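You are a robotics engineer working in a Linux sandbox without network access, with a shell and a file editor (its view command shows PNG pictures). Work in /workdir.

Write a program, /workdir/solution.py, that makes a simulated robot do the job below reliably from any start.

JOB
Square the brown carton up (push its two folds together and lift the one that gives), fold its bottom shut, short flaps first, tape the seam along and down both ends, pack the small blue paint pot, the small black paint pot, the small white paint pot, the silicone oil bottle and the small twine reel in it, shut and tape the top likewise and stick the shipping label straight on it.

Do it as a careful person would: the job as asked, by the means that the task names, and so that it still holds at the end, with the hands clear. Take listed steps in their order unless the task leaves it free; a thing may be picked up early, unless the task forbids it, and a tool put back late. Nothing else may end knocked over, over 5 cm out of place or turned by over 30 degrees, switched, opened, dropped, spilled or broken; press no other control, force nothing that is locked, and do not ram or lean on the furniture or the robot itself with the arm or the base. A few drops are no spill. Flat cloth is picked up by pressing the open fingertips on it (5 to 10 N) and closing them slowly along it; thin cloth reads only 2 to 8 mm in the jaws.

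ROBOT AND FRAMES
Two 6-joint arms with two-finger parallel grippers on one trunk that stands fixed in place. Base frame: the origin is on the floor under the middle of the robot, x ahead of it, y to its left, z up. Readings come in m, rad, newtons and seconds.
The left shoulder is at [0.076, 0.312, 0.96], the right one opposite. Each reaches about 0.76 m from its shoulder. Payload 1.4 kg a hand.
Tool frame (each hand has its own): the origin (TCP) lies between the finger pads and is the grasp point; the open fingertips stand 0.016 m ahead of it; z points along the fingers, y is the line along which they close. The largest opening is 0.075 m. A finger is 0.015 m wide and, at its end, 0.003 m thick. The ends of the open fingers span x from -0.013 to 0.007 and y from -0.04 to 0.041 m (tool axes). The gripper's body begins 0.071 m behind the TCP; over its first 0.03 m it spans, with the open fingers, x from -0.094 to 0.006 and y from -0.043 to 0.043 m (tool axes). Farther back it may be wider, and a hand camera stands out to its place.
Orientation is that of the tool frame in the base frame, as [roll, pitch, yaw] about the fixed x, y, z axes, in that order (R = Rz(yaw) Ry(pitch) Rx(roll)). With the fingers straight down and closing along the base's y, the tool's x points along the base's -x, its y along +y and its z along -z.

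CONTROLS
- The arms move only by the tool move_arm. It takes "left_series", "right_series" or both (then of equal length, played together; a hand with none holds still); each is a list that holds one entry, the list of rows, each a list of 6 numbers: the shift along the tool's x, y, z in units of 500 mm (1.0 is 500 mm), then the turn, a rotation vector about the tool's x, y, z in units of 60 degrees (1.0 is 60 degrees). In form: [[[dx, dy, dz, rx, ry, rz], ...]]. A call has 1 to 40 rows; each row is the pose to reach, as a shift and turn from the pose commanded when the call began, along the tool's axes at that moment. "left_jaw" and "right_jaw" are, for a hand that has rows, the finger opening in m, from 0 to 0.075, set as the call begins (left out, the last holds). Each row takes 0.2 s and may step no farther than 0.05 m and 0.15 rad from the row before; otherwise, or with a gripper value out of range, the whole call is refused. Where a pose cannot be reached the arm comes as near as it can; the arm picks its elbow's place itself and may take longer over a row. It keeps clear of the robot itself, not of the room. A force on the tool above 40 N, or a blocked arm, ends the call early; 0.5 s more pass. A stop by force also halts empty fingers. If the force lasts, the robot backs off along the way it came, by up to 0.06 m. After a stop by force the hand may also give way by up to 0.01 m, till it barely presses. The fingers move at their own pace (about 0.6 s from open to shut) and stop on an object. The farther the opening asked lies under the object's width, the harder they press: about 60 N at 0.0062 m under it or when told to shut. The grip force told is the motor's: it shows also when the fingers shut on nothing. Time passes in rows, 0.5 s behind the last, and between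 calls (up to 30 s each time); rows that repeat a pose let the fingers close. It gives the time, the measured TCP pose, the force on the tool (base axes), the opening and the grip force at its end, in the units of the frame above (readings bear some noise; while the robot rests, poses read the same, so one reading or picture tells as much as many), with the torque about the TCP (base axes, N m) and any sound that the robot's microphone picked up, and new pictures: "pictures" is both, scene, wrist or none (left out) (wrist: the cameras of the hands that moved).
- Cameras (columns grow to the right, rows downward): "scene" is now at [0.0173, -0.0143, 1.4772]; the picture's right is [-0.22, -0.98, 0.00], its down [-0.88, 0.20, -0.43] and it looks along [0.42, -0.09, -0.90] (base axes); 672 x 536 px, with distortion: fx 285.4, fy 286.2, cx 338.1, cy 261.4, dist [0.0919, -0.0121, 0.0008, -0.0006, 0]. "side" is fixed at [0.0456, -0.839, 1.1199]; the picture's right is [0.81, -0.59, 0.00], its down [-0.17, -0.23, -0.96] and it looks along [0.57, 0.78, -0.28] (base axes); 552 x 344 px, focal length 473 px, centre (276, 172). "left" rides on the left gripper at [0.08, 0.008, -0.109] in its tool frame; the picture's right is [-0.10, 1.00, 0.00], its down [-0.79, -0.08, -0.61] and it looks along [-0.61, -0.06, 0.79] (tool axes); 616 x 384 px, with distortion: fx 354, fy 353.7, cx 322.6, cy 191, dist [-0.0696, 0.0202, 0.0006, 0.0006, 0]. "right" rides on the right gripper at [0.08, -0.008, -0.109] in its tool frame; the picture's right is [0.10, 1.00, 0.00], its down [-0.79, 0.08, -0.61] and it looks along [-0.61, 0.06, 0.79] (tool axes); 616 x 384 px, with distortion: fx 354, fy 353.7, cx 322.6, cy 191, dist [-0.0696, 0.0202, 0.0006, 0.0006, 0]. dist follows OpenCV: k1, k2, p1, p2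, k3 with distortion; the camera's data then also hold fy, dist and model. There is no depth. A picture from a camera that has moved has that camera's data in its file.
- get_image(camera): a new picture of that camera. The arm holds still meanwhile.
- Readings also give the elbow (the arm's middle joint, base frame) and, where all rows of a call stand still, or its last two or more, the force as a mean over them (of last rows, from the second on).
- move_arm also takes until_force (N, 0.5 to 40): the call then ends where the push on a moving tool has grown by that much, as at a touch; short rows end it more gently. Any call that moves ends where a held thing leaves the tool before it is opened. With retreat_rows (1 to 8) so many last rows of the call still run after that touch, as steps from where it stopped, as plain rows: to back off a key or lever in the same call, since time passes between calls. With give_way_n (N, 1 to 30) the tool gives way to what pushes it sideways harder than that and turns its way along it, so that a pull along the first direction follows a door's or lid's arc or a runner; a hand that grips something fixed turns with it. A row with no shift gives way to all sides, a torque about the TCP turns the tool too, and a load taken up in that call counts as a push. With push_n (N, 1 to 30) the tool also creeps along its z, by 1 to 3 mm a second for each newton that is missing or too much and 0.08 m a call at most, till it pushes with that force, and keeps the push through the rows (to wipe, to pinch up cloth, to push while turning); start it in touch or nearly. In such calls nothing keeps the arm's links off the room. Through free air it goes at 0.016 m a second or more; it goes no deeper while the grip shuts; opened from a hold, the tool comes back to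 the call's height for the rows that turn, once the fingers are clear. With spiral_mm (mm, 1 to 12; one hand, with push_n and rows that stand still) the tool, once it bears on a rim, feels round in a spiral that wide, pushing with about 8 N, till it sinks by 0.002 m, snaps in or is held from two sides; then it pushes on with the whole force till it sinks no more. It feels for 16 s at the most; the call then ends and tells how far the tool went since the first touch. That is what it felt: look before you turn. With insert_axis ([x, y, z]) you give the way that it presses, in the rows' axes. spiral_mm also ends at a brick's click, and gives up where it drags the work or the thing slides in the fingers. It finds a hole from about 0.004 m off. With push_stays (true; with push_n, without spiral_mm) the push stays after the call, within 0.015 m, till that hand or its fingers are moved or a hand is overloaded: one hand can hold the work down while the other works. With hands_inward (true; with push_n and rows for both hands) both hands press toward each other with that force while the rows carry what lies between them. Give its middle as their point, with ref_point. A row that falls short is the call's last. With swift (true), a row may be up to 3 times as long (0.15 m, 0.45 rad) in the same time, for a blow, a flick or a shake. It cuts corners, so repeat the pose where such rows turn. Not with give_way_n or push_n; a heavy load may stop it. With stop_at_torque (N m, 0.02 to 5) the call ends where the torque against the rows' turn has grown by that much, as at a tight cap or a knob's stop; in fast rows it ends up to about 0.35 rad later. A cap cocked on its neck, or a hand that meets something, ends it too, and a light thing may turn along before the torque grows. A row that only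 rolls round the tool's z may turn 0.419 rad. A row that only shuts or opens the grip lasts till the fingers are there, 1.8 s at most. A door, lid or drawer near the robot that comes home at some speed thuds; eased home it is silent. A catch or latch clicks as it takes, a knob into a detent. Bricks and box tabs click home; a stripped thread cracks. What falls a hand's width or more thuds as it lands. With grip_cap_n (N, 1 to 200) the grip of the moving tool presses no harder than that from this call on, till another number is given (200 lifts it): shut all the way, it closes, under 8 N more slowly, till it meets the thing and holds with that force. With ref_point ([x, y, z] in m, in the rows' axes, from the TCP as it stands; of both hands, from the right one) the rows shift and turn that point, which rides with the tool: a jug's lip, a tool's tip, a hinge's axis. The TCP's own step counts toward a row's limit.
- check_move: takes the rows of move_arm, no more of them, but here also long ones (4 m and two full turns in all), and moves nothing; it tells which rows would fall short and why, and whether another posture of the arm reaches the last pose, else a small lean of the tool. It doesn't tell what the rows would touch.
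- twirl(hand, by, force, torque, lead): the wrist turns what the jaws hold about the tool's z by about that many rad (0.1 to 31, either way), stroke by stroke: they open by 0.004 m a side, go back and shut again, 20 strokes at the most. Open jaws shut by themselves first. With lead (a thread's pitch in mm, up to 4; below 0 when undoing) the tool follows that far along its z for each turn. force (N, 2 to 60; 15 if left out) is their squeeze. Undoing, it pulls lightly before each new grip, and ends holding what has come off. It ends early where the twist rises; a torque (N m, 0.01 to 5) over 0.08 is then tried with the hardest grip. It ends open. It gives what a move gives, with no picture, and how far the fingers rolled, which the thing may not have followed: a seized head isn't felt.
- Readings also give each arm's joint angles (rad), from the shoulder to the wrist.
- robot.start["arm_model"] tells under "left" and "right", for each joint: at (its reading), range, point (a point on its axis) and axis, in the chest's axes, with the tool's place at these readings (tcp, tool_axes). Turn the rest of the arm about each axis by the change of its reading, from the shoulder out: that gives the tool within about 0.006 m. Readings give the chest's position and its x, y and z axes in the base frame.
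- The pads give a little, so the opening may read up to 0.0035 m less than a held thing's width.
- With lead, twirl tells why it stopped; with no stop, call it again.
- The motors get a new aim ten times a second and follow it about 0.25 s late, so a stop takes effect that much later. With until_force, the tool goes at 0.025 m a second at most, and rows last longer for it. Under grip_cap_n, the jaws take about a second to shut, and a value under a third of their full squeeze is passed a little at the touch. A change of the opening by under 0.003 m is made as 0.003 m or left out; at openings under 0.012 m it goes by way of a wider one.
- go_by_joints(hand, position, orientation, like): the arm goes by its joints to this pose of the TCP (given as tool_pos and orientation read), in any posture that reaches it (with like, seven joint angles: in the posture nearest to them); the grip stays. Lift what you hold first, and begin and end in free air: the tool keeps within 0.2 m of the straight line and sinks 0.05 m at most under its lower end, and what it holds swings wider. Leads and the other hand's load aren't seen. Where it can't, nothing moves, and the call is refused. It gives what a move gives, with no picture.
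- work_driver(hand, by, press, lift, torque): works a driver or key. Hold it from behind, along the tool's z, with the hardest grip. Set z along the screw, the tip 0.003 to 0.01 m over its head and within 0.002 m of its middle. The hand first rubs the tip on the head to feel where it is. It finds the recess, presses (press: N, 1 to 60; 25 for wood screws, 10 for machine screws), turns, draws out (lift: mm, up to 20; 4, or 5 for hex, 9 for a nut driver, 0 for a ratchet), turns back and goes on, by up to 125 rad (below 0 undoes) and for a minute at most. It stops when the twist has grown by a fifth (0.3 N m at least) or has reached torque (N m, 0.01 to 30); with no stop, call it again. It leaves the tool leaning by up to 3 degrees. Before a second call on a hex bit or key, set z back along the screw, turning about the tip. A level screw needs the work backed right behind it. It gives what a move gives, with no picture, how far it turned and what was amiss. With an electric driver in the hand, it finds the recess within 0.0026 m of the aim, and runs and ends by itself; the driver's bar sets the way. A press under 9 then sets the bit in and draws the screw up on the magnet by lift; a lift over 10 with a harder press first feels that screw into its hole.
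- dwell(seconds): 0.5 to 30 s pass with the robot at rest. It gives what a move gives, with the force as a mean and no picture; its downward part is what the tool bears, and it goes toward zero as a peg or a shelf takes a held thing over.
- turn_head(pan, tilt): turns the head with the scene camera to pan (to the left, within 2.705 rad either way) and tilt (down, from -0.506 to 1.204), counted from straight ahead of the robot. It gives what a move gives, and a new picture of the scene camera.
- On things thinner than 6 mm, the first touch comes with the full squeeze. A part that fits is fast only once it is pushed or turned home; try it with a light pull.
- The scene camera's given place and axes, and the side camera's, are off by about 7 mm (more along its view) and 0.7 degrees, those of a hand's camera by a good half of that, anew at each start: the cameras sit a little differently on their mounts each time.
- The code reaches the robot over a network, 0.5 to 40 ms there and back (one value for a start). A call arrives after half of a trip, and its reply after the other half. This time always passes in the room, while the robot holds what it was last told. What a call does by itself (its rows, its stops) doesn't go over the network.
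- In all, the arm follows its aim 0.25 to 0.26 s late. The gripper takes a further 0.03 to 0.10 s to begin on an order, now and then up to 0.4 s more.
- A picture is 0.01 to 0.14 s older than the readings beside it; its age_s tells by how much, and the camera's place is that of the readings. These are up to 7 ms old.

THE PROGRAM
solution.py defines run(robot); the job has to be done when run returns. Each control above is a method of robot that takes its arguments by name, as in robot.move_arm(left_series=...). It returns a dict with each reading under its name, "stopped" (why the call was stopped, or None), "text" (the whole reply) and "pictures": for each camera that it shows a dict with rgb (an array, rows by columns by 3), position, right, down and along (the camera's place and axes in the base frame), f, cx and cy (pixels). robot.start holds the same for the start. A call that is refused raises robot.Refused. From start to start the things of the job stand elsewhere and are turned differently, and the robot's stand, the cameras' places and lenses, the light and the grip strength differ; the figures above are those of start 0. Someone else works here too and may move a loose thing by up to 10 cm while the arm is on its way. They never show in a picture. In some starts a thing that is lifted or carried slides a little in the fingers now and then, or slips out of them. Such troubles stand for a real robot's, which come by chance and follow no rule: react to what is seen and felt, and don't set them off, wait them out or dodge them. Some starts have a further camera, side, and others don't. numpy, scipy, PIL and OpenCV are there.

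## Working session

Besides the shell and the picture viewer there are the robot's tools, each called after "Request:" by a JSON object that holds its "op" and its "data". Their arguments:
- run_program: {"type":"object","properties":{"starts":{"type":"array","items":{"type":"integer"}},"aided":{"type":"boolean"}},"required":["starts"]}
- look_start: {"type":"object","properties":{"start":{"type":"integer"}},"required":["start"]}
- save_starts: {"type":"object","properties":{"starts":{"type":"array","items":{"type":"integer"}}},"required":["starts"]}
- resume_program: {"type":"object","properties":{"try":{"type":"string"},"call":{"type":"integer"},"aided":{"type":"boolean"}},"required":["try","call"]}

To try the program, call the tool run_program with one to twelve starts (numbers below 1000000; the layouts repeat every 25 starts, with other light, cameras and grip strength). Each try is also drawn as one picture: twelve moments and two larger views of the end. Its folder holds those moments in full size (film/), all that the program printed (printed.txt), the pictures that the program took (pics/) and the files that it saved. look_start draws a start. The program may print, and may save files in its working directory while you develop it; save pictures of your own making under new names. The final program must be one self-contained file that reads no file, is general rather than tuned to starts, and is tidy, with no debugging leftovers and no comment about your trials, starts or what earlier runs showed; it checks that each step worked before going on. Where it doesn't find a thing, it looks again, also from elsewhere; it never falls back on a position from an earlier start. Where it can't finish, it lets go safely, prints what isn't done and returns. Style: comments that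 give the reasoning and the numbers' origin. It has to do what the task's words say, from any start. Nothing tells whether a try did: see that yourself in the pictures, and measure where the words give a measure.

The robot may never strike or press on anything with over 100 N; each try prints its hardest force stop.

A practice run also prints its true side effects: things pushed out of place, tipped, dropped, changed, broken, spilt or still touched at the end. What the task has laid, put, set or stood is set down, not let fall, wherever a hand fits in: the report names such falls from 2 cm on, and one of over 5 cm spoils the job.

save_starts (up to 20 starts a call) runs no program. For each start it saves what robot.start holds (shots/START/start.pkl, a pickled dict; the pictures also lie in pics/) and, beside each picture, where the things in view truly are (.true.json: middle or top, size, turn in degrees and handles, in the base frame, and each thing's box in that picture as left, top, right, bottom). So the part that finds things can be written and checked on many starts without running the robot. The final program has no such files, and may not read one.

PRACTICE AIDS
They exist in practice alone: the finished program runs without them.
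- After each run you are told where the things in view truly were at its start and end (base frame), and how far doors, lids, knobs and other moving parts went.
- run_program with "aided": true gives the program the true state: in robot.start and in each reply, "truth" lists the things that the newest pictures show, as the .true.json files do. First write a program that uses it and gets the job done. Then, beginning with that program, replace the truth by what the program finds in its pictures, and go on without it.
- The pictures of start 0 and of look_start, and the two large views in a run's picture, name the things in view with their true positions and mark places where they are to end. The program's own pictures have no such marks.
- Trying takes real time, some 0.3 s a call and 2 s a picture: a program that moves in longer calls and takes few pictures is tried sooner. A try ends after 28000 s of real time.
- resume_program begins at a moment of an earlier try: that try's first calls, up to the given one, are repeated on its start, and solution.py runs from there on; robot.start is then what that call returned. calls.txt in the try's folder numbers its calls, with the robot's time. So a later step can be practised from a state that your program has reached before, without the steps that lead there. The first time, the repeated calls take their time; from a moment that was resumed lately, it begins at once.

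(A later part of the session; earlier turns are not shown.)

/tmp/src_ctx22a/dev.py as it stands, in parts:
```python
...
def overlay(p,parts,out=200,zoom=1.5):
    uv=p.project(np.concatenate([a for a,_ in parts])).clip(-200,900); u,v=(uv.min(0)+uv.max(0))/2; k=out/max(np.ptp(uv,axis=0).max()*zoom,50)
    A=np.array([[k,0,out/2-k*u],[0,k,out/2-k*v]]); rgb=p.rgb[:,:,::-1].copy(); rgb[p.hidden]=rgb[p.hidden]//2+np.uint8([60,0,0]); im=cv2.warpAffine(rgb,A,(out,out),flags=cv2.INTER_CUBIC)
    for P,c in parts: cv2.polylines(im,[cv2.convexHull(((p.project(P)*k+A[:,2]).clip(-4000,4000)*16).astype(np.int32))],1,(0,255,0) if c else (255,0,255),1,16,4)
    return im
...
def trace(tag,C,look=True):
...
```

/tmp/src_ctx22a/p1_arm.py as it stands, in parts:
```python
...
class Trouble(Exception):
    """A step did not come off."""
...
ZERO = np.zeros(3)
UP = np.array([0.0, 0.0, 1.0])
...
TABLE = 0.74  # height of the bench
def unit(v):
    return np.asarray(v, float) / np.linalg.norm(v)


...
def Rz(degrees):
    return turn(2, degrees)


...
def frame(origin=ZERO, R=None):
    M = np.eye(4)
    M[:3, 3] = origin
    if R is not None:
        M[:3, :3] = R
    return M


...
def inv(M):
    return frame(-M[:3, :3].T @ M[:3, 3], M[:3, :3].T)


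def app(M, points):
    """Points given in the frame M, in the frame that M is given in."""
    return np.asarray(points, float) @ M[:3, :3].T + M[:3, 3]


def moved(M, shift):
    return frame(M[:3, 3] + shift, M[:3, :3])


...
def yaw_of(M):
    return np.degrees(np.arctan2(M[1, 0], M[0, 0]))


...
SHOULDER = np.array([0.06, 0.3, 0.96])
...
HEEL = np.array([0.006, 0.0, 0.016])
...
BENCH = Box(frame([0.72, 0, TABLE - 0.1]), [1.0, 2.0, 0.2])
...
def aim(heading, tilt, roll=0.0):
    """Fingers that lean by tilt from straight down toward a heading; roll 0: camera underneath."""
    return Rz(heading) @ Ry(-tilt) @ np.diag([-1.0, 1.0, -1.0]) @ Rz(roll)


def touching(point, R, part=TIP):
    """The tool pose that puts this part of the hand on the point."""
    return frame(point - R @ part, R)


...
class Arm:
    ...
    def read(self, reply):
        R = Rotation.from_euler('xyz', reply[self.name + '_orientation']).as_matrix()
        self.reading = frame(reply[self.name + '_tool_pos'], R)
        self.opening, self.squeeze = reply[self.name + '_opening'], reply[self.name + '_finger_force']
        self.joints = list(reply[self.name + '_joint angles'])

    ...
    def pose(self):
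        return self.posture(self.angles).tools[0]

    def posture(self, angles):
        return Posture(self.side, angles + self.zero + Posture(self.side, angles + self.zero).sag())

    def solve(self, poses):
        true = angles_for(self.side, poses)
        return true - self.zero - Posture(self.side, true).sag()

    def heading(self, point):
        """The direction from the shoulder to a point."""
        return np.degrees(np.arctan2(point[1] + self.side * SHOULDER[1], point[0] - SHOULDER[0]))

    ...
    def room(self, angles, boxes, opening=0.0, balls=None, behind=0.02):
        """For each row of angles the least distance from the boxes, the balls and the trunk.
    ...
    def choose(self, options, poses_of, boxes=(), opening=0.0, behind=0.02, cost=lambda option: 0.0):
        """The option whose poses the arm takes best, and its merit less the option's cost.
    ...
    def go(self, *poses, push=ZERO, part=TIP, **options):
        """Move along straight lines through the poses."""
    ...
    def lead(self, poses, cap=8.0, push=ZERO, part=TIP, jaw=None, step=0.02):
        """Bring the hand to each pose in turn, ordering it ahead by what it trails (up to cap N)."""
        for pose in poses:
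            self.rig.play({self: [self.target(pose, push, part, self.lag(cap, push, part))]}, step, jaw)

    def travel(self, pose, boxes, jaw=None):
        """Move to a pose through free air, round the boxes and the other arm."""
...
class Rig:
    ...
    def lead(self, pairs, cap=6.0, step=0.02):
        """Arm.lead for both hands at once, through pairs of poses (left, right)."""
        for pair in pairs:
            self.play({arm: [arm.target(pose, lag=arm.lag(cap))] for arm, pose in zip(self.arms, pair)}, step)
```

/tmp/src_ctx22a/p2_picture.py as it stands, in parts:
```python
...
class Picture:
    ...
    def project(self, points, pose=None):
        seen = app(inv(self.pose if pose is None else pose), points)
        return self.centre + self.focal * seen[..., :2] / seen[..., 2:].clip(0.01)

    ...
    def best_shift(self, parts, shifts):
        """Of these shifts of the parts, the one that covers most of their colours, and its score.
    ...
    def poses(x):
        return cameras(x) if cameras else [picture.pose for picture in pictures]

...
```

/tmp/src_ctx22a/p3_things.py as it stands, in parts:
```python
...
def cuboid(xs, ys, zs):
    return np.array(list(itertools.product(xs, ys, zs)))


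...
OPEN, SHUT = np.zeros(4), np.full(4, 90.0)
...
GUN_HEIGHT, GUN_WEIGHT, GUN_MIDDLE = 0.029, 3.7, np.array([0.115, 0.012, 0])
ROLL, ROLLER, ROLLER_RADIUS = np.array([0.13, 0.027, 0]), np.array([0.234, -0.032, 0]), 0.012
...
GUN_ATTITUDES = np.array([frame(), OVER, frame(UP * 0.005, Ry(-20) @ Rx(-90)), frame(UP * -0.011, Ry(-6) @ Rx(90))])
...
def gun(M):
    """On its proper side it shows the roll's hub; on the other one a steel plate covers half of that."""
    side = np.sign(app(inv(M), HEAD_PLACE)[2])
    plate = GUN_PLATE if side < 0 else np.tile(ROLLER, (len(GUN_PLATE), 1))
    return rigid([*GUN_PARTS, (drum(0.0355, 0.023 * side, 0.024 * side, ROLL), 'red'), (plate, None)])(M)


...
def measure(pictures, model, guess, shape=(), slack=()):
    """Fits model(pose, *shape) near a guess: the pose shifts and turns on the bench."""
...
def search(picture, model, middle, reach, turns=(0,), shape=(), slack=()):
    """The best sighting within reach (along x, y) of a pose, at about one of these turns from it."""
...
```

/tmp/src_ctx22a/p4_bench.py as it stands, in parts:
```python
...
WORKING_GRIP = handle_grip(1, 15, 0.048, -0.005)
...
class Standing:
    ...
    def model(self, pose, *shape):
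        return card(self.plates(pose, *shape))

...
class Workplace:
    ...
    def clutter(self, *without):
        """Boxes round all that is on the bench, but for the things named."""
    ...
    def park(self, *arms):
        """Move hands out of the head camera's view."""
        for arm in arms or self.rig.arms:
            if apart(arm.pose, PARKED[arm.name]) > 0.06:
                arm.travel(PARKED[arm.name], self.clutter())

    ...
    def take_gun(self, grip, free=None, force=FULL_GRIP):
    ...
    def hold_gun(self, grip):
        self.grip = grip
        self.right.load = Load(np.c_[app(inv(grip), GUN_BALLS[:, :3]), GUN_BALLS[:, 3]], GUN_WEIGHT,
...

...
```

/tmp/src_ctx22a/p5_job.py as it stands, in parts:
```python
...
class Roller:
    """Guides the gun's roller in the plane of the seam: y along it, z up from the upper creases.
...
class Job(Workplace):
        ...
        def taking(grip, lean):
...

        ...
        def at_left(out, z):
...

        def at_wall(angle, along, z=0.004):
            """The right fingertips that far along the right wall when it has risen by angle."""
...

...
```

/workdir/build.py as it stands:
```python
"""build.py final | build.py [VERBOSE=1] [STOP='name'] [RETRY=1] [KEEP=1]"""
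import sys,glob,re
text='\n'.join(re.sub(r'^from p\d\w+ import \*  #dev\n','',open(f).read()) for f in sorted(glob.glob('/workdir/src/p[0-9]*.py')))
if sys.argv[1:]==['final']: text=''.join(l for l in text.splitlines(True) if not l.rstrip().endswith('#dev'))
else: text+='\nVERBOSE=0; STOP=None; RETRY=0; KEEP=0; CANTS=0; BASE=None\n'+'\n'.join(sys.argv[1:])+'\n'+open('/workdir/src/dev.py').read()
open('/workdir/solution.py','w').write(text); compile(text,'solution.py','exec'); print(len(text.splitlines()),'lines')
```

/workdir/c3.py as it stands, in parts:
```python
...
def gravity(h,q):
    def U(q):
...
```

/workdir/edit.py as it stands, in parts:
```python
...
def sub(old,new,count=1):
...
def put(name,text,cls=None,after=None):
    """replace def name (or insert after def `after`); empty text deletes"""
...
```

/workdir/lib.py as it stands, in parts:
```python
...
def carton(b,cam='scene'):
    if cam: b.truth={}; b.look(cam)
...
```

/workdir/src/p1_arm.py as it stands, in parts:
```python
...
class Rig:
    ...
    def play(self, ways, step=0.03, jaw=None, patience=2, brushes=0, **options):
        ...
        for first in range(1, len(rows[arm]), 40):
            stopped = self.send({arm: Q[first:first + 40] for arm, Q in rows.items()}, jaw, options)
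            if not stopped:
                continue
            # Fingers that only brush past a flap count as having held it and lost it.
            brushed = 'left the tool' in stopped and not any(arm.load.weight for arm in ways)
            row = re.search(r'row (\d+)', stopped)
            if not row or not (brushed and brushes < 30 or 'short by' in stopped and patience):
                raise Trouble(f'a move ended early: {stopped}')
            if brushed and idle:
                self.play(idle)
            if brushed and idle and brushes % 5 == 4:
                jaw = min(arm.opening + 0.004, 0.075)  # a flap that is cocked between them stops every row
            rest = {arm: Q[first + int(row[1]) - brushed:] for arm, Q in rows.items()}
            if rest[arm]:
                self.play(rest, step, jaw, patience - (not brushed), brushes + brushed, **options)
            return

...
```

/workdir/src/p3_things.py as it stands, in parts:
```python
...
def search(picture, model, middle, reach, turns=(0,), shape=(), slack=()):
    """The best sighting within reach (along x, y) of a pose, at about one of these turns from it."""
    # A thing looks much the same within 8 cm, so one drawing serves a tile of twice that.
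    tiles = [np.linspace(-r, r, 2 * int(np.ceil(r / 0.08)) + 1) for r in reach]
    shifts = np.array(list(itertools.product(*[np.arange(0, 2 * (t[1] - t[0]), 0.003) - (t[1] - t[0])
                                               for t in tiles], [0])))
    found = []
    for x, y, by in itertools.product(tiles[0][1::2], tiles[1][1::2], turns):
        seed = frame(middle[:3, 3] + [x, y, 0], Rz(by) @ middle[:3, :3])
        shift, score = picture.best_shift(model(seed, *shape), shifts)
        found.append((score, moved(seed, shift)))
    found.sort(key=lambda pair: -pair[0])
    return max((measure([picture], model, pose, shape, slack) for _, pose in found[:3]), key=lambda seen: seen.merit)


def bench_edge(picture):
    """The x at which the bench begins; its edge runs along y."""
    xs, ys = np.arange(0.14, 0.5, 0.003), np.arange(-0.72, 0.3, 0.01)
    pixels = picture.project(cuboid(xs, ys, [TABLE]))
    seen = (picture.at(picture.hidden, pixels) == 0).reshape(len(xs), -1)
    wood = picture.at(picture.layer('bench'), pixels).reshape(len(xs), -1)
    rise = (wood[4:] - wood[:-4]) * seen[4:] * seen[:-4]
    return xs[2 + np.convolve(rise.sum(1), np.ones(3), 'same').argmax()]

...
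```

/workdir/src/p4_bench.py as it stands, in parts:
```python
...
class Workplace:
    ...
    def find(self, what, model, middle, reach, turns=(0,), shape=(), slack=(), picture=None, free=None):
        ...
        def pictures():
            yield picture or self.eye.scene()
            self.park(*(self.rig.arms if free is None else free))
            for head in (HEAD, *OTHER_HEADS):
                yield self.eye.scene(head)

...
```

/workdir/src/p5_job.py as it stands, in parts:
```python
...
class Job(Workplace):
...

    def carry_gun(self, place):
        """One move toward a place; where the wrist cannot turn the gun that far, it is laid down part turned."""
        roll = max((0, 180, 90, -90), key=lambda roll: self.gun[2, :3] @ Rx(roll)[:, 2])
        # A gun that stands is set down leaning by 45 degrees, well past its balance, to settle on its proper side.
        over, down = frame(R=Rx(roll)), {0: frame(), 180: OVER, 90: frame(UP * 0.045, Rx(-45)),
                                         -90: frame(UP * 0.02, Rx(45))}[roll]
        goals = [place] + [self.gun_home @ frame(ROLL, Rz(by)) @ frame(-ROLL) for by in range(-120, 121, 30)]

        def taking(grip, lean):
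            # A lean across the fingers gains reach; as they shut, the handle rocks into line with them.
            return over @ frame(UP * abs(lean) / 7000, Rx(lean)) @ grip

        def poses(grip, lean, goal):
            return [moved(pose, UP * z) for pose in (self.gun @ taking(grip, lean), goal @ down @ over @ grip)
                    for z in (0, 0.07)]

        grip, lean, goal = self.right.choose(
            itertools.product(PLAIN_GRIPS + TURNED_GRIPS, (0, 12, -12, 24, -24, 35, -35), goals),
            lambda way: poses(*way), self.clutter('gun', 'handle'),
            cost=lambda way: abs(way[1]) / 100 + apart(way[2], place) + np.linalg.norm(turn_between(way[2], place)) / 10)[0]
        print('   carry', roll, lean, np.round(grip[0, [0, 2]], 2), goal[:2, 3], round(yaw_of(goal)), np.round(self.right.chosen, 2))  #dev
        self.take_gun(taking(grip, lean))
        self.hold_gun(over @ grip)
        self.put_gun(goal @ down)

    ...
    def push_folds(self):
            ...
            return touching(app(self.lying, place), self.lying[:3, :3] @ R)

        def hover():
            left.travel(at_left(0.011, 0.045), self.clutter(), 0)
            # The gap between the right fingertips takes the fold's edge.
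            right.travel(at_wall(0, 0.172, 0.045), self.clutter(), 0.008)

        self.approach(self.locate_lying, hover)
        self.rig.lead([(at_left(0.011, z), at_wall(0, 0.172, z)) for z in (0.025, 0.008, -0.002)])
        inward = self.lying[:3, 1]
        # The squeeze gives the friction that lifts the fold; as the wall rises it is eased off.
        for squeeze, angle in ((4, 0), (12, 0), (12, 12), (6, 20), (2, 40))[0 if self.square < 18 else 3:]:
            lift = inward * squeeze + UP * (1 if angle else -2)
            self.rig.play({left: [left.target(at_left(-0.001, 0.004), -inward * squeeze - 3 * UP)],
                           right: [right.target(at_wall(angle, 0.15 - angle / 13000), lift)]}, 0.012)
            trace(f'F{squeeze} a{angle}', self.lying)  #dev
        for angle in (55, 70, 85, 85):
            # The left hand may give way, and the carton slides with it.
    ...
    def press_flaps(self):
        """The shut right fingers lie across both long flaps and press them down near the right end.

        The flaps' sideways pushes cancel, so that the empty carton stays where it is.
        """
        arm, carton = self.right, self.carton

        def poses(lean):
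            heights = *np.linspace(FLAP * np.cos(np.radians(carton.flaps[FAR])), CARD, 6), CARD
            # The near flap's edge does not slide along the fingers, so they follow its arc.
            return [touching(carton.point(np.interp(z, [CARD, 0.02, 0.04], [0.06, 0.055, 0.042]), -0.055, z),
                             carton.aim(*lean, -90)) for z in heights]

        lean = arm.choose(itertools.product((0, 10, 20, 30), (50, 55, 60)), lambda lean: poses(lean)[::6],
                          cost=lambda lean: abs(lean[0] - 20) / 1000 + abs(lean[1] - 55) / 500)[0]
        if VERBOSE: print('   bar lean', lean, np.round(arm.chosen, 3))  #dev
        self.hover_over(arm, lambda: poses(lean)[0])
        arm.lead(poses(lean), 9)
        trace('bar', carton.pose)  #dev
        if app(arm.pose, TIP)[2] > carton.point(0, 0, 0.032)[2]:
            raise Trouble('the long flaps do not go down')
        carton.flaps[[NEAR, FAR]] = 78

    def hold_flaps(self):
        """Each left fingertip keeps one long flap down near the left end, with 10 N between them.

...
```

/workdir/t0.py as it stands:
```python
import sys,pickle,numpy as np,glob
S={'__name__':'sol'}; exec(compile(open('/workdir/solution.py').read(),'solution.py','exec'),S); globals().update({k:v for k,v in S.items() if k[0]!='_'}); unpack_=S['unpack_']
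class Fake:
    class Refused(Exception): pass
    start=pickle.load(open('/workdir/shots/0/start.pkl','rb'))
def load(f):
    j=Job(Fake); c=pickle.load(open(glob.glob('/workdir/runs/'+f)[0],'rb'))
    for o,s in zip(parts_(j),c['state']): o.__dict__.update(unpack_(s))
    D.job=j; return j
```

```bash
cd /workdir && cat > /tmp/a.py <<'E'
exec(open('t0.py').read())
for run in ('138_start134','138_start148','138_start144','138_start141'):
  cks=sorted(glob.glob(f'runs/{run}/ck*.pkl'))
  for f in cks:
    c=pickle.load(open(f,'rb'))
    if 'tape the first half' in c['name']:
        j=load(f[5:]); break
  r=j.right; j.carton.pose=j.home; j.carton.flaps=SHUT.copy()
  G=j.gun_rest; j.hold_gun(WORKING_GRIP)
  start=r.solve(moved(G@WORKING_GRIP,UP*0.1))[0]
  ro=Roller(r,j.carton,WORKING_GRIP,0); goal=r.solve(ro.pose(-0.16,0.01))[0]
  print(run,G[:2,3],round(yaw_of(G)),np.degrees(start).round(),np.degrees(goal).round())
  for s in np.linspace(0,1,9):
    T=r.posture(start+s*(goal-start)).tools[0]; M=T@inv(WORKING_GRIP)
    print('  ',M[:3,3].round(2),app(M,ROLL).round(2),app(M,ROLLER).round(2),M[:3,2].round(2), round(r.room((start+s*(goal-start))[None],[BENCH,*j.clutter()])[0],3))
E
python /tmp/a.py; grep -h -B1 -A12 "heard.*thud" runs/1[23]*/out.txt | grep "thud\|stopped in row\|tape gun \[" | cut -c1-130 | head -70
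```

```text
138_start134 [ 0.24 -0.77] 5 [-73.  56.  53.  70.  76. 101.] [-26. -10. 114.   4.  62.  -9.]
   [ 0.24 -0.77  0.87] [ 0.37 -0.73  0.87] [ 0.48 -0.78  0.87] [ 0. -0.  1.] 0.074
   [ 0.3  -0.76  0.91] [ 0.4  -0.68  0.9 ] [ 0.52 -0.69  0.92] [-0.1   0.19  0.98] 0.107
   [ 0.35 -0.73  0.95] [ 0.42 -0.62  0.93] [ 0.54 -0.59  0.95] [-0.25  0.33  0.91] 0.116
   [ 0.39 -0.69  0.99] [ 0.43 -0.57  0.95] [ 0.53 -0.5   0.96] [-0.43  0.42  0.8 ] 0.128
   [ 0.43 -0.65  1.03] [ 0.44 -0.53  0.96] [ 0.51 -0.44  0.96] [-0.61  0.44  0.66] 0.089
   [ 0.46 -0.6   1.06] [ 0.44 -0.5   0.97] [ 0.48 -0.39  0.94] [-0.78  0.39  0.49] 0.046
   [ 0.47 -0.54  1.1 ] [ 0.45 -0.48  0.98] [ 0.46 -0.38  0.93] [-0.91  0.28  0.32] 0.026
   [ 0.48 -0.48  1.13] [ 0.46 -0.46  1.  ] [ 0.46 -0.38  0.92] [-0.98  0.12  0.15] 0.023
   [ 0.47 -0.42  1.16] [ 0.47 -0.44  1.03] [ 0.47 -0.38  0.93] [-1.   -0.07  0.  ] 0.032
138_start148 [ 0.28 -0.73] 5 [-66.  49.  67.  62.  77. 109.] [-24. -10. 114.   4.  63.  -7.]
   [ 0.28 -0.73  0.87] [ 0.41 -0.69  0.87] [ 0.52 -0.74  0.87] [ 0. -0.  1.] 0.074
   [ 0.33 -0.71  0.91] [ 0.43 -0.64  0.9 ] [ 0.55 -0.64  0.92] [-0.12  0.18  0.98] 0.109
   [ 0.37 -0.69  0.94] [ 0.45 -0.58  0.93] [ 0.56 -0.55  0.95] [-0.27  0.32  0.91] 0.124
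   [ 0.41 -0.66  0.98] [ 0.45 -0.54  0.94] [ 0.54 -0.46  0.96] [-0.45  0.4   0.8 ] 0.117
   [ 0.44 -0.62  1.02] [ 0.44 -0.5   0.95] [ 0.51 -0.4   0.96] [-0.63  0.42  0.65] 0.059
   [ 0.46 -0.57  1.06] [ 0.44 -0.48  0.96] [ 0.48 -0.37  0.94] [-0.79  0.37  0.49] 0.022
   [ 0.47 -0.52  1.09] [ 0.45 -0.46  0.98] [ 0.46 -0.36  0.92] [-0.91  0.26  0.32] 0.008
   [ 0.48 -0.47  1.13] [ 0.46 -0.45  1.  ] [ 0.45 -0.37  0.92] [-0.98  0.11  0.15] 0.015
   [ 0.47 -0.42  1.16] [ 0.47 -0.44  1.03] [ 0.47 -0.38  0.93] [-1.   -0.07  0.  ] 0.033
138_start144 [ 0.3  -0.73] 15 [-64.  53.  58.  66.  76. 104.] [-41. -10. 112.   8.  47. -11.]
   [ 0.3  -0.73  0.87] [ 0.42 -0.67  0.87] [ 0.53 -0.7   0.87] [ 0. -0.  1.] 0.074
   [ 0.33 -0.72  0.91] [ 0.43 -0.63  0.91] [ 0.55 -0.62  0.92] [-0.15  0.16  0.98] 0.111
   [ 0.36 -0.7   0.95] [ 0.43 -0.59  0.94] [ 0.54 -0.54  0.96] [-0.32  0.28  0.91] 0.119
   [ 0.39 -0.68  0.99] [ 0.42 -0.56  0.95] [ 0.51 -0.48  0.97] [-0.5   0.35  0.79] 0.067
   [ 0.41 -0.65  1.03] [ 0.41 -0.53  0.96] [ 0.47 -0.43  0.97] [-0.67  0.37  0.64] 0.029
   [ 0.42 -0.61  1.07] [ 0.41 -0.52  0.97] [ 0.44 -0.41  0.95] [-0.82  0.33  0.47] 0.005
   [ 0.43 -0.57  1.1 ] [ 0.41 -0.52  0.98] [ 0.42 -0.41  0.93] [-0.93  0.24  0.3 ] -0.009
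   [ 0.43 -0.53  1.13] [ 0.41 -0.52  1.  ] [ 0.41 -0.43  0.92] [-0.99  0.1   0.14] 0.003
   [ 0.42 -0.49  1.16] [ 0.43 -0.51  1.03] [ 0.42 -0.45  0.93] [-1.   -0.07  0.  ] 0.031
138_start141 [ 0.22 -0.75] 0 [-76.  48.  66.  64.  74. 107.] [-27. -10. 112.   6.  60.  -7.]
   [ 0.22 -0.75  0.87] [ 0.35 -0.72  0.87] [ 0.45 -0.78  0.87] [ 0. -0.  1.] 0.074
   [ 0.27 -0.74  0.9 ] [ 0.39 -0.67  0.9 ] [ 0.5  -0.69  0.92] [-0.1   0.19  0.98] 0.107
   [ 0.33 -0.71  0.94] [ 0.41 -0.61  0.93] [ 0.52 -0.59  0.95] [-0.24  0.34  0.91] 0.122
   [ 0.37 -0.68  0.98] [ 0.42 -0.56  0.94] [ 0.52 -0.5   0.96] [-0.42  0.43  0.8 ] 0.134
   [ 0.41 -0.64  1.02] [ 0.43 -0.53  0.95] [ 0.5  -0.43  0.95] [-0.6   0.45  0.66] 0.079
   [ 0.44 -0.59  1.06] [ 0.43 -0.5   0.96] [ 0.47 -0.39  0.94] [-0.77  0.4   0.49] 0.037
   [ 0.46 -0.53  1.09] [ 0.44 -0.48  0.98] [ 0.46 -0.37  0.92] [-0.9   0.29  0.32] 0.019
   [ 0.47 -0.48  1.13] [ 0.45 -0.46  1.  ] [ 0.45 -0.37  0.92] [-0.98  0.12  0.15] 0.019
   [ 0.47 -0.42  1.16] [ 0.47 -0.44  1.03] [ 0.47 -0.38  0.93] [-1.   -0.07  0.  ] 0.031
    heard 565 thud
Could not tape the second half of the bottom seam: a move ended early: stopped in row 3 (right hand): the held thing left the tool
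   587 UNSURE tape gun [ 0.24  -0.767] 0 0.00 -0.01 10.0 e  
   587 UNSURE tape gun [ 0.37  -0.659] 0 0.05 0.04 8.7 e  
   513 see tape gun [ 0.22  -0.771] 15 0.89 0.83 0.3 e [ 2. -0.  0.] 1 
    heard 521 thud
Could not tape the second half of the bottom seam: a move ended early: stopped in row 16 (right hand): the held thing left the too
   543 UNSURE tape gun [ 0.22  -0.771] 15 0.00 0.00 10.0 e  
   329 see tape gun [ 0.218 -0.736] 1 0.92 0.89 0.4 e [27.  1.  0.] 1 
    heard 337 thud
Could not tape the first half of the bottom seam: a move ended early: stopped in row 29 (right hand): the held thing left the tool
    heard 411 thud
Could not tape the first half of the bottom seam: a move ended early: stopped in row 18 (right hand): the held thing left the tool
    heard 281 thud
   357 see tape gun [ 0.227 -0.77 ] 5 0.97 0.75 0.5 e [2. 2. 0.] 0 
    heard 365 thud
Could not tape the first half of the bottom seam: a move ended early: stopped in row 29 (right hand): the held thing left the tool
   379 UNSURE tape gun [ 0.638 -0.753] 80 0.71 0.75 7.6 e  
   380 UNSURE tape gun [ 0.638 -0.753] 80 0.71 0.76 7.7 e  
   382 UNSURE tape gun [ 0.638 -0.754] 80 0.71 0.77 7.6 e  
   384 UNSURE tape gun [ 0.634 -0.754] 79 0.71 0.77 7.3 e  
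```

```bash
cd /workdir && sed -n 1,125p src/p2_picture.py | sed -n '18,125p'; grep -n "'red'" src/p[345]*.py | cut -c1-140
```

```text
    return ((value - none) / (full - none)).clip(0, 1).astype(np.float32)


def card_share(rg, gb, light):
    brown = (rg * CARD_TINT[0] + gb * CARD_TINT[1]) / (CARD_TINT @ CARD_TINT)
    aside = (rg * CARD_TINT[1] - gb * CARD_TINT[0]) / (CARD_TINT @ CARD_TINT)
    return ramp(brown, 0.19, 0.81) * ramp(np.abs(aside) / (0.25 + 0.2 * np.abs(brown)), 2, 1)


def band(value, low, high, soft):
    return ramp(value, low - soft, low) * ramp(value, high + soft, high)


# Typical tones: red (0.9, 0), tape (0.3, 0.55), yellow (0.1, 1.1), blue (-0.4, -0.9) or under glare
# (-0.15, -0.45), white and black (-0.1, -0.2), the mat (-0.22, -0.3). Each ramp lies halfway to the
# colours next to it.
COLOURS = {
    'card': card_share,
    'bench': lambda rg, gb, light: band(rg, -0.025, 0.05, 0.03) * band(gb, -0.04, 0.07, 0.04),
    'buff': lambda rg, gb, light: band(rg, -0.03, 0.15, 0.15) * band(gb, 0.03, 0.2, 0.2),
    'red': lambda rg, gb, light: ramp(rg, 0.3, 0.65) * ramp(gb, 0.45, 0.2),
    'tape': lambda rg, gb, light: band(rg, 0.18, 0.45, 0.12) * ramp(gb, 0.17, 0.4),
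    'yellow': lambda rg, gb, light: ramp(rg, 0.45, 0.3) * ramp(gb, 0.2, 0.7),
    'blue': lambda rg, gb, light: np.maximum(ramp(gb, -0.4, -0.68), ramp(gb - rg, -0.18, -0.28) * ramp(gb, -0.3, -0.4)),
    'mat': lambda rg, gb, light: band(rg, -0.36, -0.17, 0.07) * band(gb, -0.45, -0.2, 0.12) * ramp(light, -0.1, -0.4),
    'white': lambda rg, gb, light: (band(rg, -0.14, -0.03, 0.07) * ramp(gb, -0.05, -0.13)
                                    * ramp(light, -0.55, 0.0)),
    'black': lambda rg, gb, light: (band(rg, -0.17, 0.0, 0.08) * band(gb, -0.35, -0.08, 0.15)
                                    * ramp(light, -0.6, -1.1)),
}


class Picture:
    """A picture without distortion, with its camera's pose and what is hidden in it."""

    def __init__(self, shot):
        self.focal = np.array([shot['f'], shot.get('fy', shot['f'])])
        self.centre = np.array([shot['cx'], shot['cy']])
        self.told = self.pose = frame(shot['position'], axes(shot['along'], shot['right']))
        rgb = np.asarray(shot['rgb'], np.uint8)
        self.shape = rows, columns = rgb.shape[:2]
        lens = np.r_[np.c_[np.diag(self.focal), self.centre], [UP]]
        u, v = cv2.initUndistortRectifyMap(lens, np.array(shot.get('dist', [0] * 5), float), None, lens,
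                                           (columns, rows), cv2.CV_32FC1)
        rgb = cv2.remap(rgb, u, v, cv2.INTER_CUBIC, borderMode=cv2.BORDER_REPLICATE)
        self.rgb = rgb  #dev
        self.hidden = (u < 2) | (v < 2) | (u > columns - 3) | (v > rows - 3)
        self.hidden[[0, -1]] = self.hidden[:, [0, -1]] = True
        logs = np.log(cv2.GaussianBlur(rgb.astype(np.float32), (0, 0), 0.6) + 4)
        self.tones = np.dstack([logs[..., :2] - logs[..., 1:], logs.mean(2)])
        self.bench, self.layers = ZERO, {}

    def layer(self, colour):
        """For each pixel how much of it has this colour, from 0 to 1."""
        if colour not in self.layers:
            self.layers[colour] = COLOURS[colour](*np.moveaxis(self.tones - self.bench, 2, 0))
        return self.layers[colour]

    def project(self, points, pose=None):
        seen = app(inv(self.pose if pose is None else pose), points)
        return self.centre + self.focal * seen[..., :2] / seen[..., 2:].clip(0.01)

    def scale(self, parts):
        """Pixels to the metre at the parts."""
        middle = np.concatenate([points for points, _ in parts]).mean(0)
        return self.focal[0] / np.linalg.norm(middle - self.pose[:3, 3])

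    @staticmethod
    def at(image, pixels):
        """The image's values at these (column, row) places, interpolated."""
        return map_coordinates(image, [pixels[..., 1], pixels[..., 0]], float, order=1, mode='nearest')

    def draw(self, solids):
        """For each pixel the number of the last solid that covers it, counted from 1."""
        canvas = np.zeros(self.shape, np.uint8)
        for number, points in enumerate(solids, 1):
            hull = cv2.convexHull((self.project(points).clip(-4000, 4000) * 16).astype(np.int32))
            cv2.fillConvexPoly(canvas, hull, number, shift=4)
        return canvas

    def masks(self, parts):
        """For each colour the pixels in which the parts show it, and the pixels that tell nothing."""
        canvas = self.draw([points for points, _ in parts])
        colours = ['background'] + [colour for _, colour in parts]
        masks = {colour: np.array([c == colour for c in colours])[canvas] for colour in colours[1:]}
        return masks, masks.pop(None, np.zeros(self.shape, bool))

    def hide(self, solids):
        self.hidden |= self.draw(solids) > 0

    def tones_at(self, points):
        """The tones at those of the points that are in view and well lit."""
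        pixels = self.project(points)
        pixels = pixels[self.at(self.hidden, pixels) == 0].round().astype(int)
        tones = self.tones[pixels[:, 1], pixels[:, 0]]
        return tones[tones[:, 2] > 4.3]

    def best_shift(self, parts, shifts):
        """Of these shifts of the parts, the one that covers most of their colours, and its score.

        A rim round the parts counts against them where their colours go on beyond the outline.
        """
        masks, unknown = self.masks(parts)
        masks = {colour: mask.astype(np.uint8) for colour, mask in masks.items() if mask.any()}
        if not masks:
            return shifts[0], 0.0
        rims = {colour: (cv2.dilate(mask, np.ones((11, 11))) - mask) * ~unknown for colour, mask in masks.items()}
        x, y, width, height = cv2.boundingRect(sum(masks.values()) + sum(rims.values()))
src/p3_things.py:69:GUN_PARTS = [(cuboid((-0.06, 0.07), (-0.011, 0.011), (-0.0135, 0.0135)), 'red'),
src/p3_things.py:84:    return rigid([*GUN_PARTS, (drum(0.0355, 0.023 * side, 0.024 * side, ROLL), 'red'), (plate, None)])(M)
src/p3_things.py:117:              [(drum(0.0195, 0.003, 0.05), 'red'), (drum(0.022, 0.05, 0.052), 'buff')])]
```

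```bash
cd /workdir && cat > /tmp/e.py <<'E'
from edit import *
sub('''    found.sort(key=lambda pair: -pair[0])
    return max((measure([picture], model, pose, shape, slack) for _, pose in found[:3]), key=lambda seen: seen.merit)
''','''    found.sort(key=lambda pair: -pair[0])

    def refined(pose):
        # The fit draws a long thing round by 4 degrees at the most, so the turns in between are tried first.
        step, near = np.ptp(turns) / max(len(turns) - 1, 1), cuboid(*[np.arange(-0.03, 0.031, 0.003)] * 2, [0])
        seeds = [frame(pose[:3, 3], Rz(by) @ pose[:3, :3]) for by in np.unique(np.linspace(-0.6, 0.6, 7) * step)]
        fits = [picture.best_shift(model(seed, *shape), near) for seed in seeds]
        best = np.argmax([score for _, score in fits])
        return measure([picture], model, moved(seeds[best], fits[best][0]), shape, slack)

    return max((refined(pose) for _, pose in found[:3]), key=lambda seen: seen.merit)
''')
sub('''            self.park(*(self.rig.arms if free is None else free))
''','''            for arm in self.rig.arms if free is None else free:
                self.park(arm)
''')
E
PYTHONPATH=. python /tmp/e.py; python build.py VERBOSE=1 RETRY=1; cat > /tmp/a.py <<'E'
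exec(open('t0.py').read())
import time
def getpic(f):
    d,what,M,shape,t=pickle.load(open(f,'rb')); p=object.__new__(Picture); p.__dict__.update(d); return p,t
ims=[]
for f in ('runs/138_start148/see0968_190.pkl','runs/138_start148/see0973_193.pkl','runs/138_start134/see0379_076.pkl','runs/138_start134/see0384_079.pkl'):
    p,t=getpic(f); print(f)
    middle=frame([0.4,-0.56,TABLE+GUN_HEIGHT])
    for A in GUN_ATTITUDES[:2]:
        s=search(p,gun,middle@A,(0.24,0.4),range(0,360,20)); print(s.pose[:3,3].round(3),round(yaw_of(s.pose)),round(s.share,2),round(s.score,2),(s.doubt*[1000,1000,1]).round(1)); ims.append(overlay(p,gun(s.pose),380))
cv2.imwrite('v/m.png',np.vstack([np.hstack(ims[i:i+4]) for i in range(0,len(ims),4)]))
T=p.tones-p.bench
p,t=getpic('runs/138_start134/see0379_076.pkl'); T=p.tones-p.bench
for n,P in (('handle',[0.615,-0.75,0.78]),('cloth',[0.70,-0.76,0.77]),('cloth',[0.68,-0.8,0.77]),('hub',[0.635,-0.61,0.793])):
    u=p.project(np.array(P)).round().astype(int); print(n,T[u[1]-2:u[1]+3,u[0]].round(2).tolist())
E
python /tmp/a.py
```

```text
2777 lines
runs/138_start148/see0968_190.pkl
[ 0.272 -0.772  0.769] 10 0.99 0.86 [0.8 1.2 0.7]
[ 0.272 -0.768  0.769] 32 0.74 0.75 [1.4 2.7 1.2]
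runs/138_start148/see0973_193.pkl
[ 0.271 -0.774  0.769] 11 0.99 0.83 [1.  1.5 0.8]
[ 0.27  -0.768  0.769] 32 0.75 0.71 [1.7 2.7 1.3]
runs/138_start134/see0379_076.pkl
[ 0.615 -0.752  0.769] 70 0.83 0.8 [1.8 0.9 0.9]
[ 0.613 -0.751  0.769] 92 0.58 0.66 [3.5 2.3 1.6]
runs/138_start134/see0384_079.pkl
[ 0.615 -0.752  0.769] 70 0.82 0.8 [1.9 1.  0.9]
[ 0.627 -0.752  0.769] 99 0.56 0.68 [4.9 2.  2.2]
handle [[0.8700000047683716, -0.10999999940395355, -0.8299999833106995], [0.9399999976158142, -0.12999999523162842, -0.7900000214576721], [0.8199999928474426, -0.12999999523162842, -0.6299999952316284], [0.7799999713897705, -0.10999999940395355, -0.6000000238418579], [0.8899999856948853, -0.03999999910593033, -0.8199999928474426]]
cloth [[0.44999998807907104, -0.12999999523162842, -0.28999999165534973], [0.47999998927116394, -0.12999999523162842, -0.33000001311302185], [0.5199999809265137, -0.11999999731779099, -0.4099999964237213], [0.5400000214576721, -0.10999999940395355, -0.49000000953674316], [0.550000011920929, -0.10000000149011612, -0.6000000238418579]]
cloth [[0.47999998927116394, -0.12999999523162842, -0.28999999165534973], [0.5299999713897705, -0.10999999940395355, -0.3199999928474426], [0.550000011920929, -0.10999999940395355, -0.33000001311302185], [0.550000011920929, -0.10999999940395355, -0.33000001311302185], [0.5600000023841858, -0.10000000149011612, -0.36000001430511475]]
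hub [[0.9700000286102295, -0.10000000149011612, -0.6299999952316284], [1.0, -0.07999999821186066, -0.6800000071525574], [1.0700000524520874, -0.07000000029802322, -0.800000011920929], [1.1100000143051147, -0.09000000357627869, -0.8500000238418579], [0.9900000095367432, -0.10000000149011612, -0.7099999785423279]]
```

View /workdir/v/m.png

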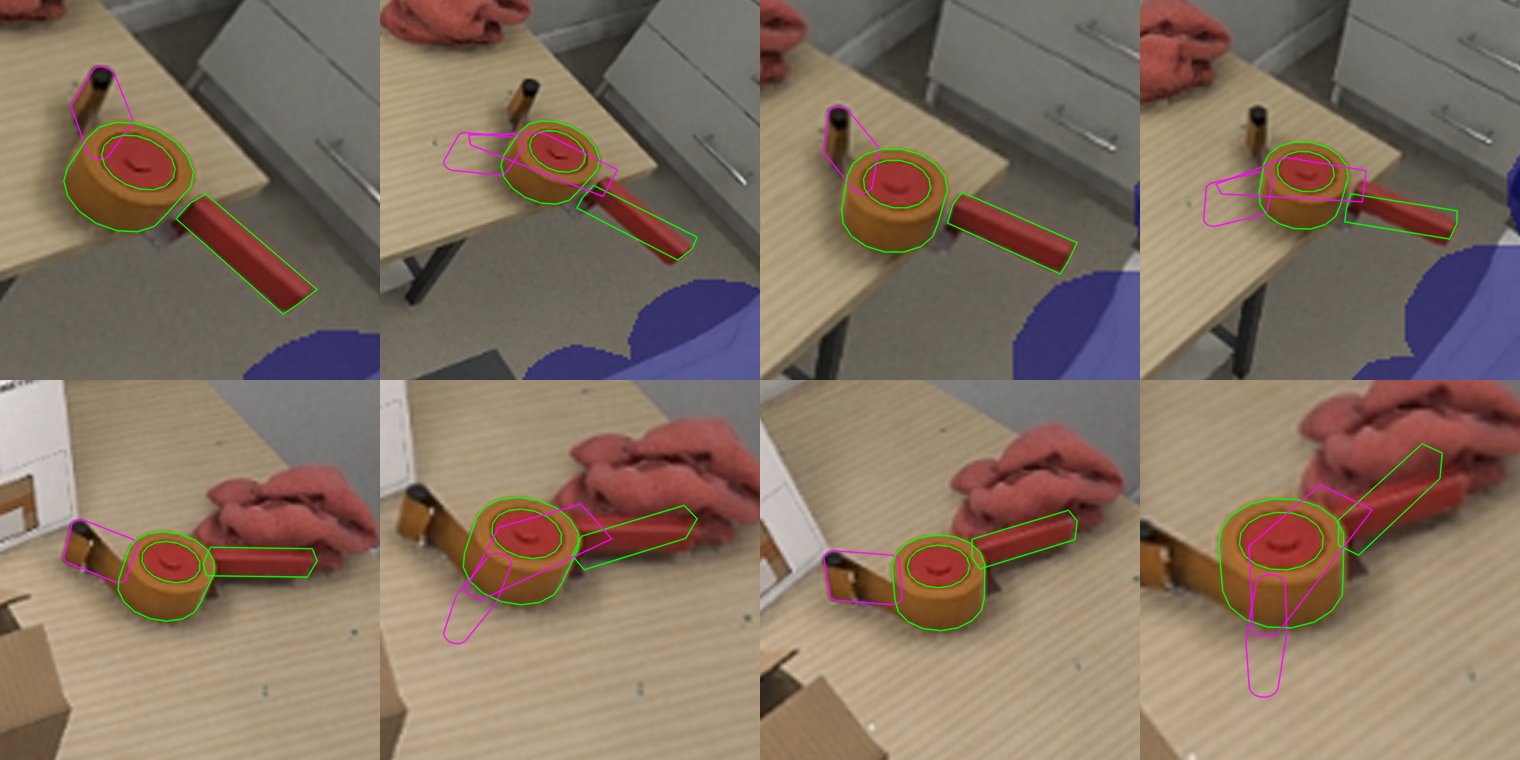

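```bash
cd /workdir && sed -n '/^class Trouble/,/^def /p' src/p1_arm.py; sed -n '/^def angles_for/,/^def [b-z]/p' src/p1_arm.py; sed -n '/def steps/,$p' src/p5_job.py; sed -n '/def hover_over/,/^    def [a-z]/p' src/p5_job.py src/p4_bench.py
```

```text
class Trouble(Exception):
    """A step did not come off."""


# ---------------------------------------------------------------------------------------------
# Geometry
# ---------------------------------------------------------------------------------------------

ZERO = np.zeros(3)
UP = np.array([0.0, 0.0, 1.0])
CORNERS = np.array(list(itertools.product((-1.0, 1.0), repeat=3)))
TABLE = 0.74  # height of the bench


def unit(v):
def angles_for(side, tools):
    """Joint angles for tool poses; the elbow comes out overstretched where they lie too far."""
    tools = np.reshape(tools, (-1, 4, 4))
    R = tools[:, :3, :3]
    palm = tools[:, :3, 3] - R @ TOOL - SHOULDER * [1, -side, 1]
    swing = np.arctan2(palm[:, 1], palm[:, 0])
    out = np.c_[np.cos(swing), np.sin(swing), 0 * swing]
    across = np.cross(UP, out)
    drop = np.arctan2((R[:, :, 2] * out).sum(1), R[:, 2, 2]) % (2 * np.pi)
    ahead = np.sin(drop)[:, None] * out + np.cos(drop)[:, None] * UP
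    wrist = palm - SHOULDER_OUT * out - WRIST * ahead
    bend = ((wrist ** 2).sum(1) - UPPER_ARM ** 2 - FOREARM ** 2) / (2 * UPPER_ARM * FOREARM)
    bend = np.arccos(bend.clip(-1, 1)) - (bend - 1).clip(0)
    upper = (np.arctan2((wrist * out).sum(1), wrist[:, 2])
             - np.arctan2(FOREARM * np.sin(bend), UPPER_ARM + FOREARM * np.cos(bend)))
    hand = np.stack([np.cross(across, ahead), across, ahead], 1) @ R
    return np.c_[side * swing, upper, bend + FOREARM_BEND, drop - upper - bend - FOREARM_BEND,
                 np.pi / 2 + side * np.arctan2(-hand[:, 1, 2], hand[:, 2, 2]),
                 side * np.arctan2(-hand[:, 0, 1], hand[:, 0, 0])]


def spare(angles):
    def steps(self):
        def shut(end):
            return [(f'fold the {end} flaps', self.fold_flaps),
                    (f'tape the first half of the {end} seam', self.tape_half),
                    (f'turn the carton round for the rest of the {end} seam', self.turn_round),
                    (f'tape the second half of the {end} seam', self.tape_half)]

        return [('find the things', self.survey), ('make room', self.make_room),
                ('square the carton up', self.square_up), ('stand it up', self.set_up),
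                *shut('bottom'), ('turn the carton over', self.turn_over),
                *[(f'pack the {item.name}', lambda item=item: self.pack(item)) for item in ITEMS],
                *shut('top'), ('stick the label on', self.stick_label),
                ('get the label straight', self.check_label), ('put the tape gun back', self.put_gun_back)]

    # ----- When a step does not come off -----

    def back_off(self, arm):
        """Take the strain off a hand, and draw it away from what it works on."""
        self.rig.play({arm: [arm.angles + arm.give(arm.angles)]})
        if arm.load.weight:
            arm.go(moved(arm.pose, UP * np.clip(TABLE + 0.25 - arm.pose[2, 3], 0.02, 0.2)), step=0.02)
        elif apart(arm.pose, PARKED[arm.name]) > 0.06:
            if arm.squeeze > 0.7 and arm.opening > 0.001:
                arm.grip(min(arm.opening + 0.025, 0.075))
            arm.go(moved(arm.pose @ frame([0, 0, -0.04]), UP * 0.02), step=0.015)

    def let_go(self):
        """Bring the hands clear, and set down the gun or an item that they still hold."""
        def put_away(arm):
            if arm is self.right and self.grip is not None:
                if arm.opening > HANDLE[0]:
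                    self.put_gun(self.gun)
                arm.load, self.grip = Load(), None
            elif self.in_hand and arm.load.weight:
                if arm.opening > self.in_hand.held / 2:
                    self.set_down(arm, self.taken_at)
                arm.load, self.in_hand = Load(), None

        for move, arm in itertools.product((self.back_off, put_away, self.park), (self.right, self.left)):
            try:
                move(arm)
            except Trouble as why:
                print(f'While letting go: {why}.')

    def take_stock(self):
        """After a mishap the carton may stand or lie in another way than is thought."""
        if self.edge is None:
            return
        self.park()
        if self.turning:
            self.see_which_way_up()
        elif self.carton is None:
            self.see_open_carton()
        if self.carton is not None:
            self.see_flaps()

    def attempt(self, name, step):
        """Each step begins by looking at how things are, so it can simply be done again."""
        for self.misses in range(TRIES):
            try:
                if self.misses:
                    self.take_stock()
                step()
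                return True
            except Trouble as why:
                print(f'Could not {name}: {why}.')
                print('FAILED', D.n, [f'{f.name}:{f.lineno}' for f in traceback.extract_tb(why.__traceback__)][1:])  #dev
                if not RETRY: return False  #dev
                self.let_go()
        return False


def run(robot):
    job = Job(robot)
    steps = job.steps()
    for done, (name, step) in enumerate(steps):
        if not job.attempt(name, step):
            left_over = steps[done:-1]
            if job.gun_rest is not None and not job.attempt(*steps[-1]):
                left_over.append(steps[-1])
            print('Not done: ' + '; '.join(name for name, _ in left_over) + '.')
            return
    print('The job is done.')
    def hover_over(self, arm, pose_of, jaw=0.0):
        """Bring a hand over a pose on the carton."""
        self.approach(self.locate_carton, lambda: arm.travel(moved(pose_of(), UP * 0.035), self.clutter(), jaw))

    def spread_near_flap(self):
```

```bash
cd /workdir && cat > /tmp/e.py <<'E'
from edit import *
sub('''class Trouble(Exception):
    """A step did not come off."""
''','''class Trouble(Exception):
    """A step did not come off."""


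class Blocked(Trouble):
    """An arm has come up against something, and the robot has taken its push away."""
''')
sub('''                raise Trouble(f'a move ended early: {stopped}')
''','''                raise (Blocked if 'blocked' in stopped else Trouble)(f'a move ended early: {stopped}')
''')
sub('''        arm.lead(poses(lean), 9)
        trace('bar', carton.pose)  #dev
''','''        try:
            arm.lead(poses(lean), 9)
        except Blocked:
            # The fingers wedge between the flaps 20 degrees before these are shut, which is low enough.
            trace('blocked', carton.pose)  #dev
            arm.go(arm.pose, push=-5 * UP)
        trace('bar', carton.pose)  #dev
''')
sub('''        self.rig.lead([(at_left(0.011, z), at_wall(0, 0.172, z)) for z in (0.025, 0.008, -0.002)])
''','''        for z in (0.025, 0.008, -0.002):
            self.rig.lead([(at_left(0.011, z), at_wall(0, 0.172, z))])
            trace(f'land {z}', self.lying)  #dev
''')
sub('''        self.take_gun(taking(grip, lean))
        self.hold_gun(over @ grip)
''','''        if roll in (0, 180) and self.gun_is_far() and (abs(lean) > 12 or self.right.choose(
                [grip], lambda grip: poses(grip, lean, goal)[:2])[1] < -0.15):
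            return self.draw_gun_near()
        self.take_gun(taking(grip, lean))
        self.hold_gun(over @ grip)
''')
put('draw_gun_near','''
    def gun_is_far(self):
        """Whether its roll lies clearly farther from the shoulder than where it was found."""
        now, home = (np.linalg.norm((app(pose, ROLL) - SHOULDER * [1, -1, 1])[:2]) for pose in (self.gun, self.gun_home))
        return now > min(home + 0.04, 0.52)

    def draw_gun_near(self):
        """Slide the gun up to 0.12 m nearer, with the fingertips pressed on its roll, over its centre of gravity."""
        arm, top = self.right, app(self.gun, ROLL) + UP * 0.025
        way = (np.array([max(self.edge + 0.13, 0.4), -0.56, top[2]]) - top)
        way *= min(1, 0.12 / np.linalg.norm(way))

        def fingers(tilt, shift):
            return touching(top + shift, aim(arm.heading(top), tilt), HEEL)

        tilt = arm.choose((15, 25, 35, 45), lambda tilt: [fingers(tilt, UP * 0.05), fingers(tilt, way)],
                          cost=lambda tilt: tilt / 1000)[0]
        print('   draw', tilt, way.round(3), np.round(arm.chosen, 2))  #dev
        arm.travel(fingers(tilt, UP * 0.05), self.clutter(), 0.045)
        arm.lead([fingers(tilt, UP * z) for z in (0.03, 0.012, 0)])
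        # The bench's friction is half of the push and of the gun's weight.
        push = 6 * unit(way) - 9 * UP
        arm.go(fingers(tilt, ZERO), push=-9 * UP, part=HEEL, step=0.01)
        arm.go(fingers(tilt, way), push=push, part=HEEL, step=0.012)
        print('   drawn', (app(arm.pose, HEEL) - top).round(3))  #dev
        arm.go(arm.pose, moved(arm.pose, UP * 0.06), step=0.015)
        self.gun = moved(self.gun, way)
''',cls='Job',after='carry_gun')
E
PYTHONPATH=. python /tmp/e.py; python build.py VERBOSE=1 RETRY=1 "STOP=('stand it up','turn the carton round for the rest of the bottom seam')"; grep -n "ck " runs/138_start134/out.txt | tail -8; ls runs/138_start134/ck*; sed -n 366,374p runs/138_start134/calls.txt
```

```text
2819 lines
7:   37 see black paint pot [0.492 0.044] 0 1.00 0.81 1.7 e [-1.  5.] 0 
44:    119 back r [-11. -86. 140.] o8 F[-3.  1. -1.]
58:   ck 139
76:   ck 190
96:   ck 248
115:   ck 296
127:   ck 319
runs/138_start134/ck0037.pkl
runs/138_start134/ck0057.pkl
runs/138_start134/ck0122.pkl
runs/138_start134/ck0139.pkl
runs/138_start134/ck0190.pkl
runs/138_start134/ck0248.pkl
runs/138_start134/ck0295.pkl
runs/138_start134/ck0296.pkl
runs/138_start134/ck0319.pkl
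366 596.3 s move_arm
367 597.5 s move_arm
368 598.2 s move_arm
369 599.8 s move_arm
370 601.3 s move_arm
371 605.3 s move_arm
372 611.1 s move_arm
373 611.1 s get_image
374 611.3 s get_image
```

```bash
cd /workdir && python build.py VERBOSE=1 RETRY=1 "STOP=('stand it up','turn the carton round for the rest of the bottom seam')" "BASE='138_start134/ck0319.pkl'"
```

```text
2820 lines
```

Request:
{"op": "resume_program", "data": {"try": "138_start128", "call": 57, "aided": true}}

```text
start 128: the program ran to its end; ended at 254 s after 70 calls; force stops 1, the hardest at 40 N; side effects: none; picture: runs/139_start128/film.png
truly, at the start (base frame, m): brown carton middle [0.37, -0.211, 0.742], turned -87.0 degrees; small blue paint pot middle [0.431, 0.11, 0.776], turned -114.0 degrees; brown carton inside top [0.326, -0.213, 0.821], turned -87.0 degrees; small black paint pot middle [0.41, 0.035, 0.776], turned -106.0 degrees; small white paint pot middle [0.389, -0.04, 0.776], turned -98.0 degrees; silicone oil bottle middle [0.345, 0.1, 0.783], turned -106.0 degrees; small twine reel middle [0.321, 0.013, 0.772], turned 74.0 degrees; shipping label middle [0.535, -0.023, 0.815], turned -99.0 degrees; brown carton left bottom flap middle [0.283, -0.188, 0.748], turned to 0.0 degrees (shut 90.0, open 0.0); brown carton front bottom flap middle [0.28, -0.216, 0.742], turned to 0.0 degrees (shut 90.0, open 0.0); brown carton left wall middle [0.369, -0.183, 0.748], turned to 2.0 degrees (shut 90.0, open 0.0); brown carton back bottom flap middle [0.289, -0.37, 0.751], turned to 0.0 degrees (shut 90.0, open 0.0); brown carton back wall middle [0.379, -0.365, 0.751], turned to 178.0 degrees (shut 90.0, open 0.0); brown carton right bottom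 flap middle [0.294, -0.398, 0.744], turned to -0.0 degrees (shut 90.0, open 0.0); brown carton right wall middle [0.38, -0.393, 0.744], turned to 2.0 degrees (shut 90.0, open 0.0); brown carton left top flap middle [0.455, -0.179, 0.748], turned to 0.0 degrees (shut 90.0, open 0.0)
truly, at the end (base frame, m): brown carton middle [0.413, -0.268, 0.742], turned -80.0 degrees; small blue paint pot middle [0.431, 0.11, 0.776], turned -114.0 degrees; brown carton inside top [0.369, -0.276, 0.821], turned -80.0 degrees; small black paint pot middle [0.41, 0.035, 0.776], turned -106.0 degrees; small white paint pot middle [0.389, -0.04, 0.776], turned -98.0 degrees; silicone oil bottle middle [0.345, 0.1, 0.783], turned -106.0 degrees; small twine reel middle [0.321, 0.013, 0.772], turned 74.0 degrees; shipping label middle [0.535, -0.023, 0.815], turned -99.0 degrees; red tape gun middle [0.313, -0.734, 0.769], turned 0.0 degrees
truly, parts that move: brown carton left bottom flap turns from 90 (shut) to 0 (open) degrees: 0 at the start, 0 to 7.5 on the way, 1.2 at the end; brown carton front bottom flap turns from 90 (shut) to 0 (open) degrees: 0 at the start, 0 to 1 on the way, 1 at the end; brown carton left wall turns from 90 (shut) to 0 (open) degrees: 2 at the start, 2 to 94.2 on the way, 79.1 at the end; brown carton back bottom flap turns from 90 (shut) to 0 (open) degrees: 0 at the start, 0 to 0 on the way, 0 at the end; brown carton back wall turns from 90 (shut) to 0 (open) degrees: 178 at the start, 45 to 178 on the way, 100.9 at the end; brown carton right bottom flap turns from 90 (shut) to 0 (open) degrees: -0 at the start, -0 to -0 on the way, 0 at the end; brown carton right wall turns from 90 (shut) to 0 (open) degrees: 2 at the start, 2 to 135 on the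 way, 79.1 at the end; brown carton left top flap turns from 90 (shut) to 0 (open) degrees: 0 at the start, 0 to 1.3 on the way, 1.3 at the end
```

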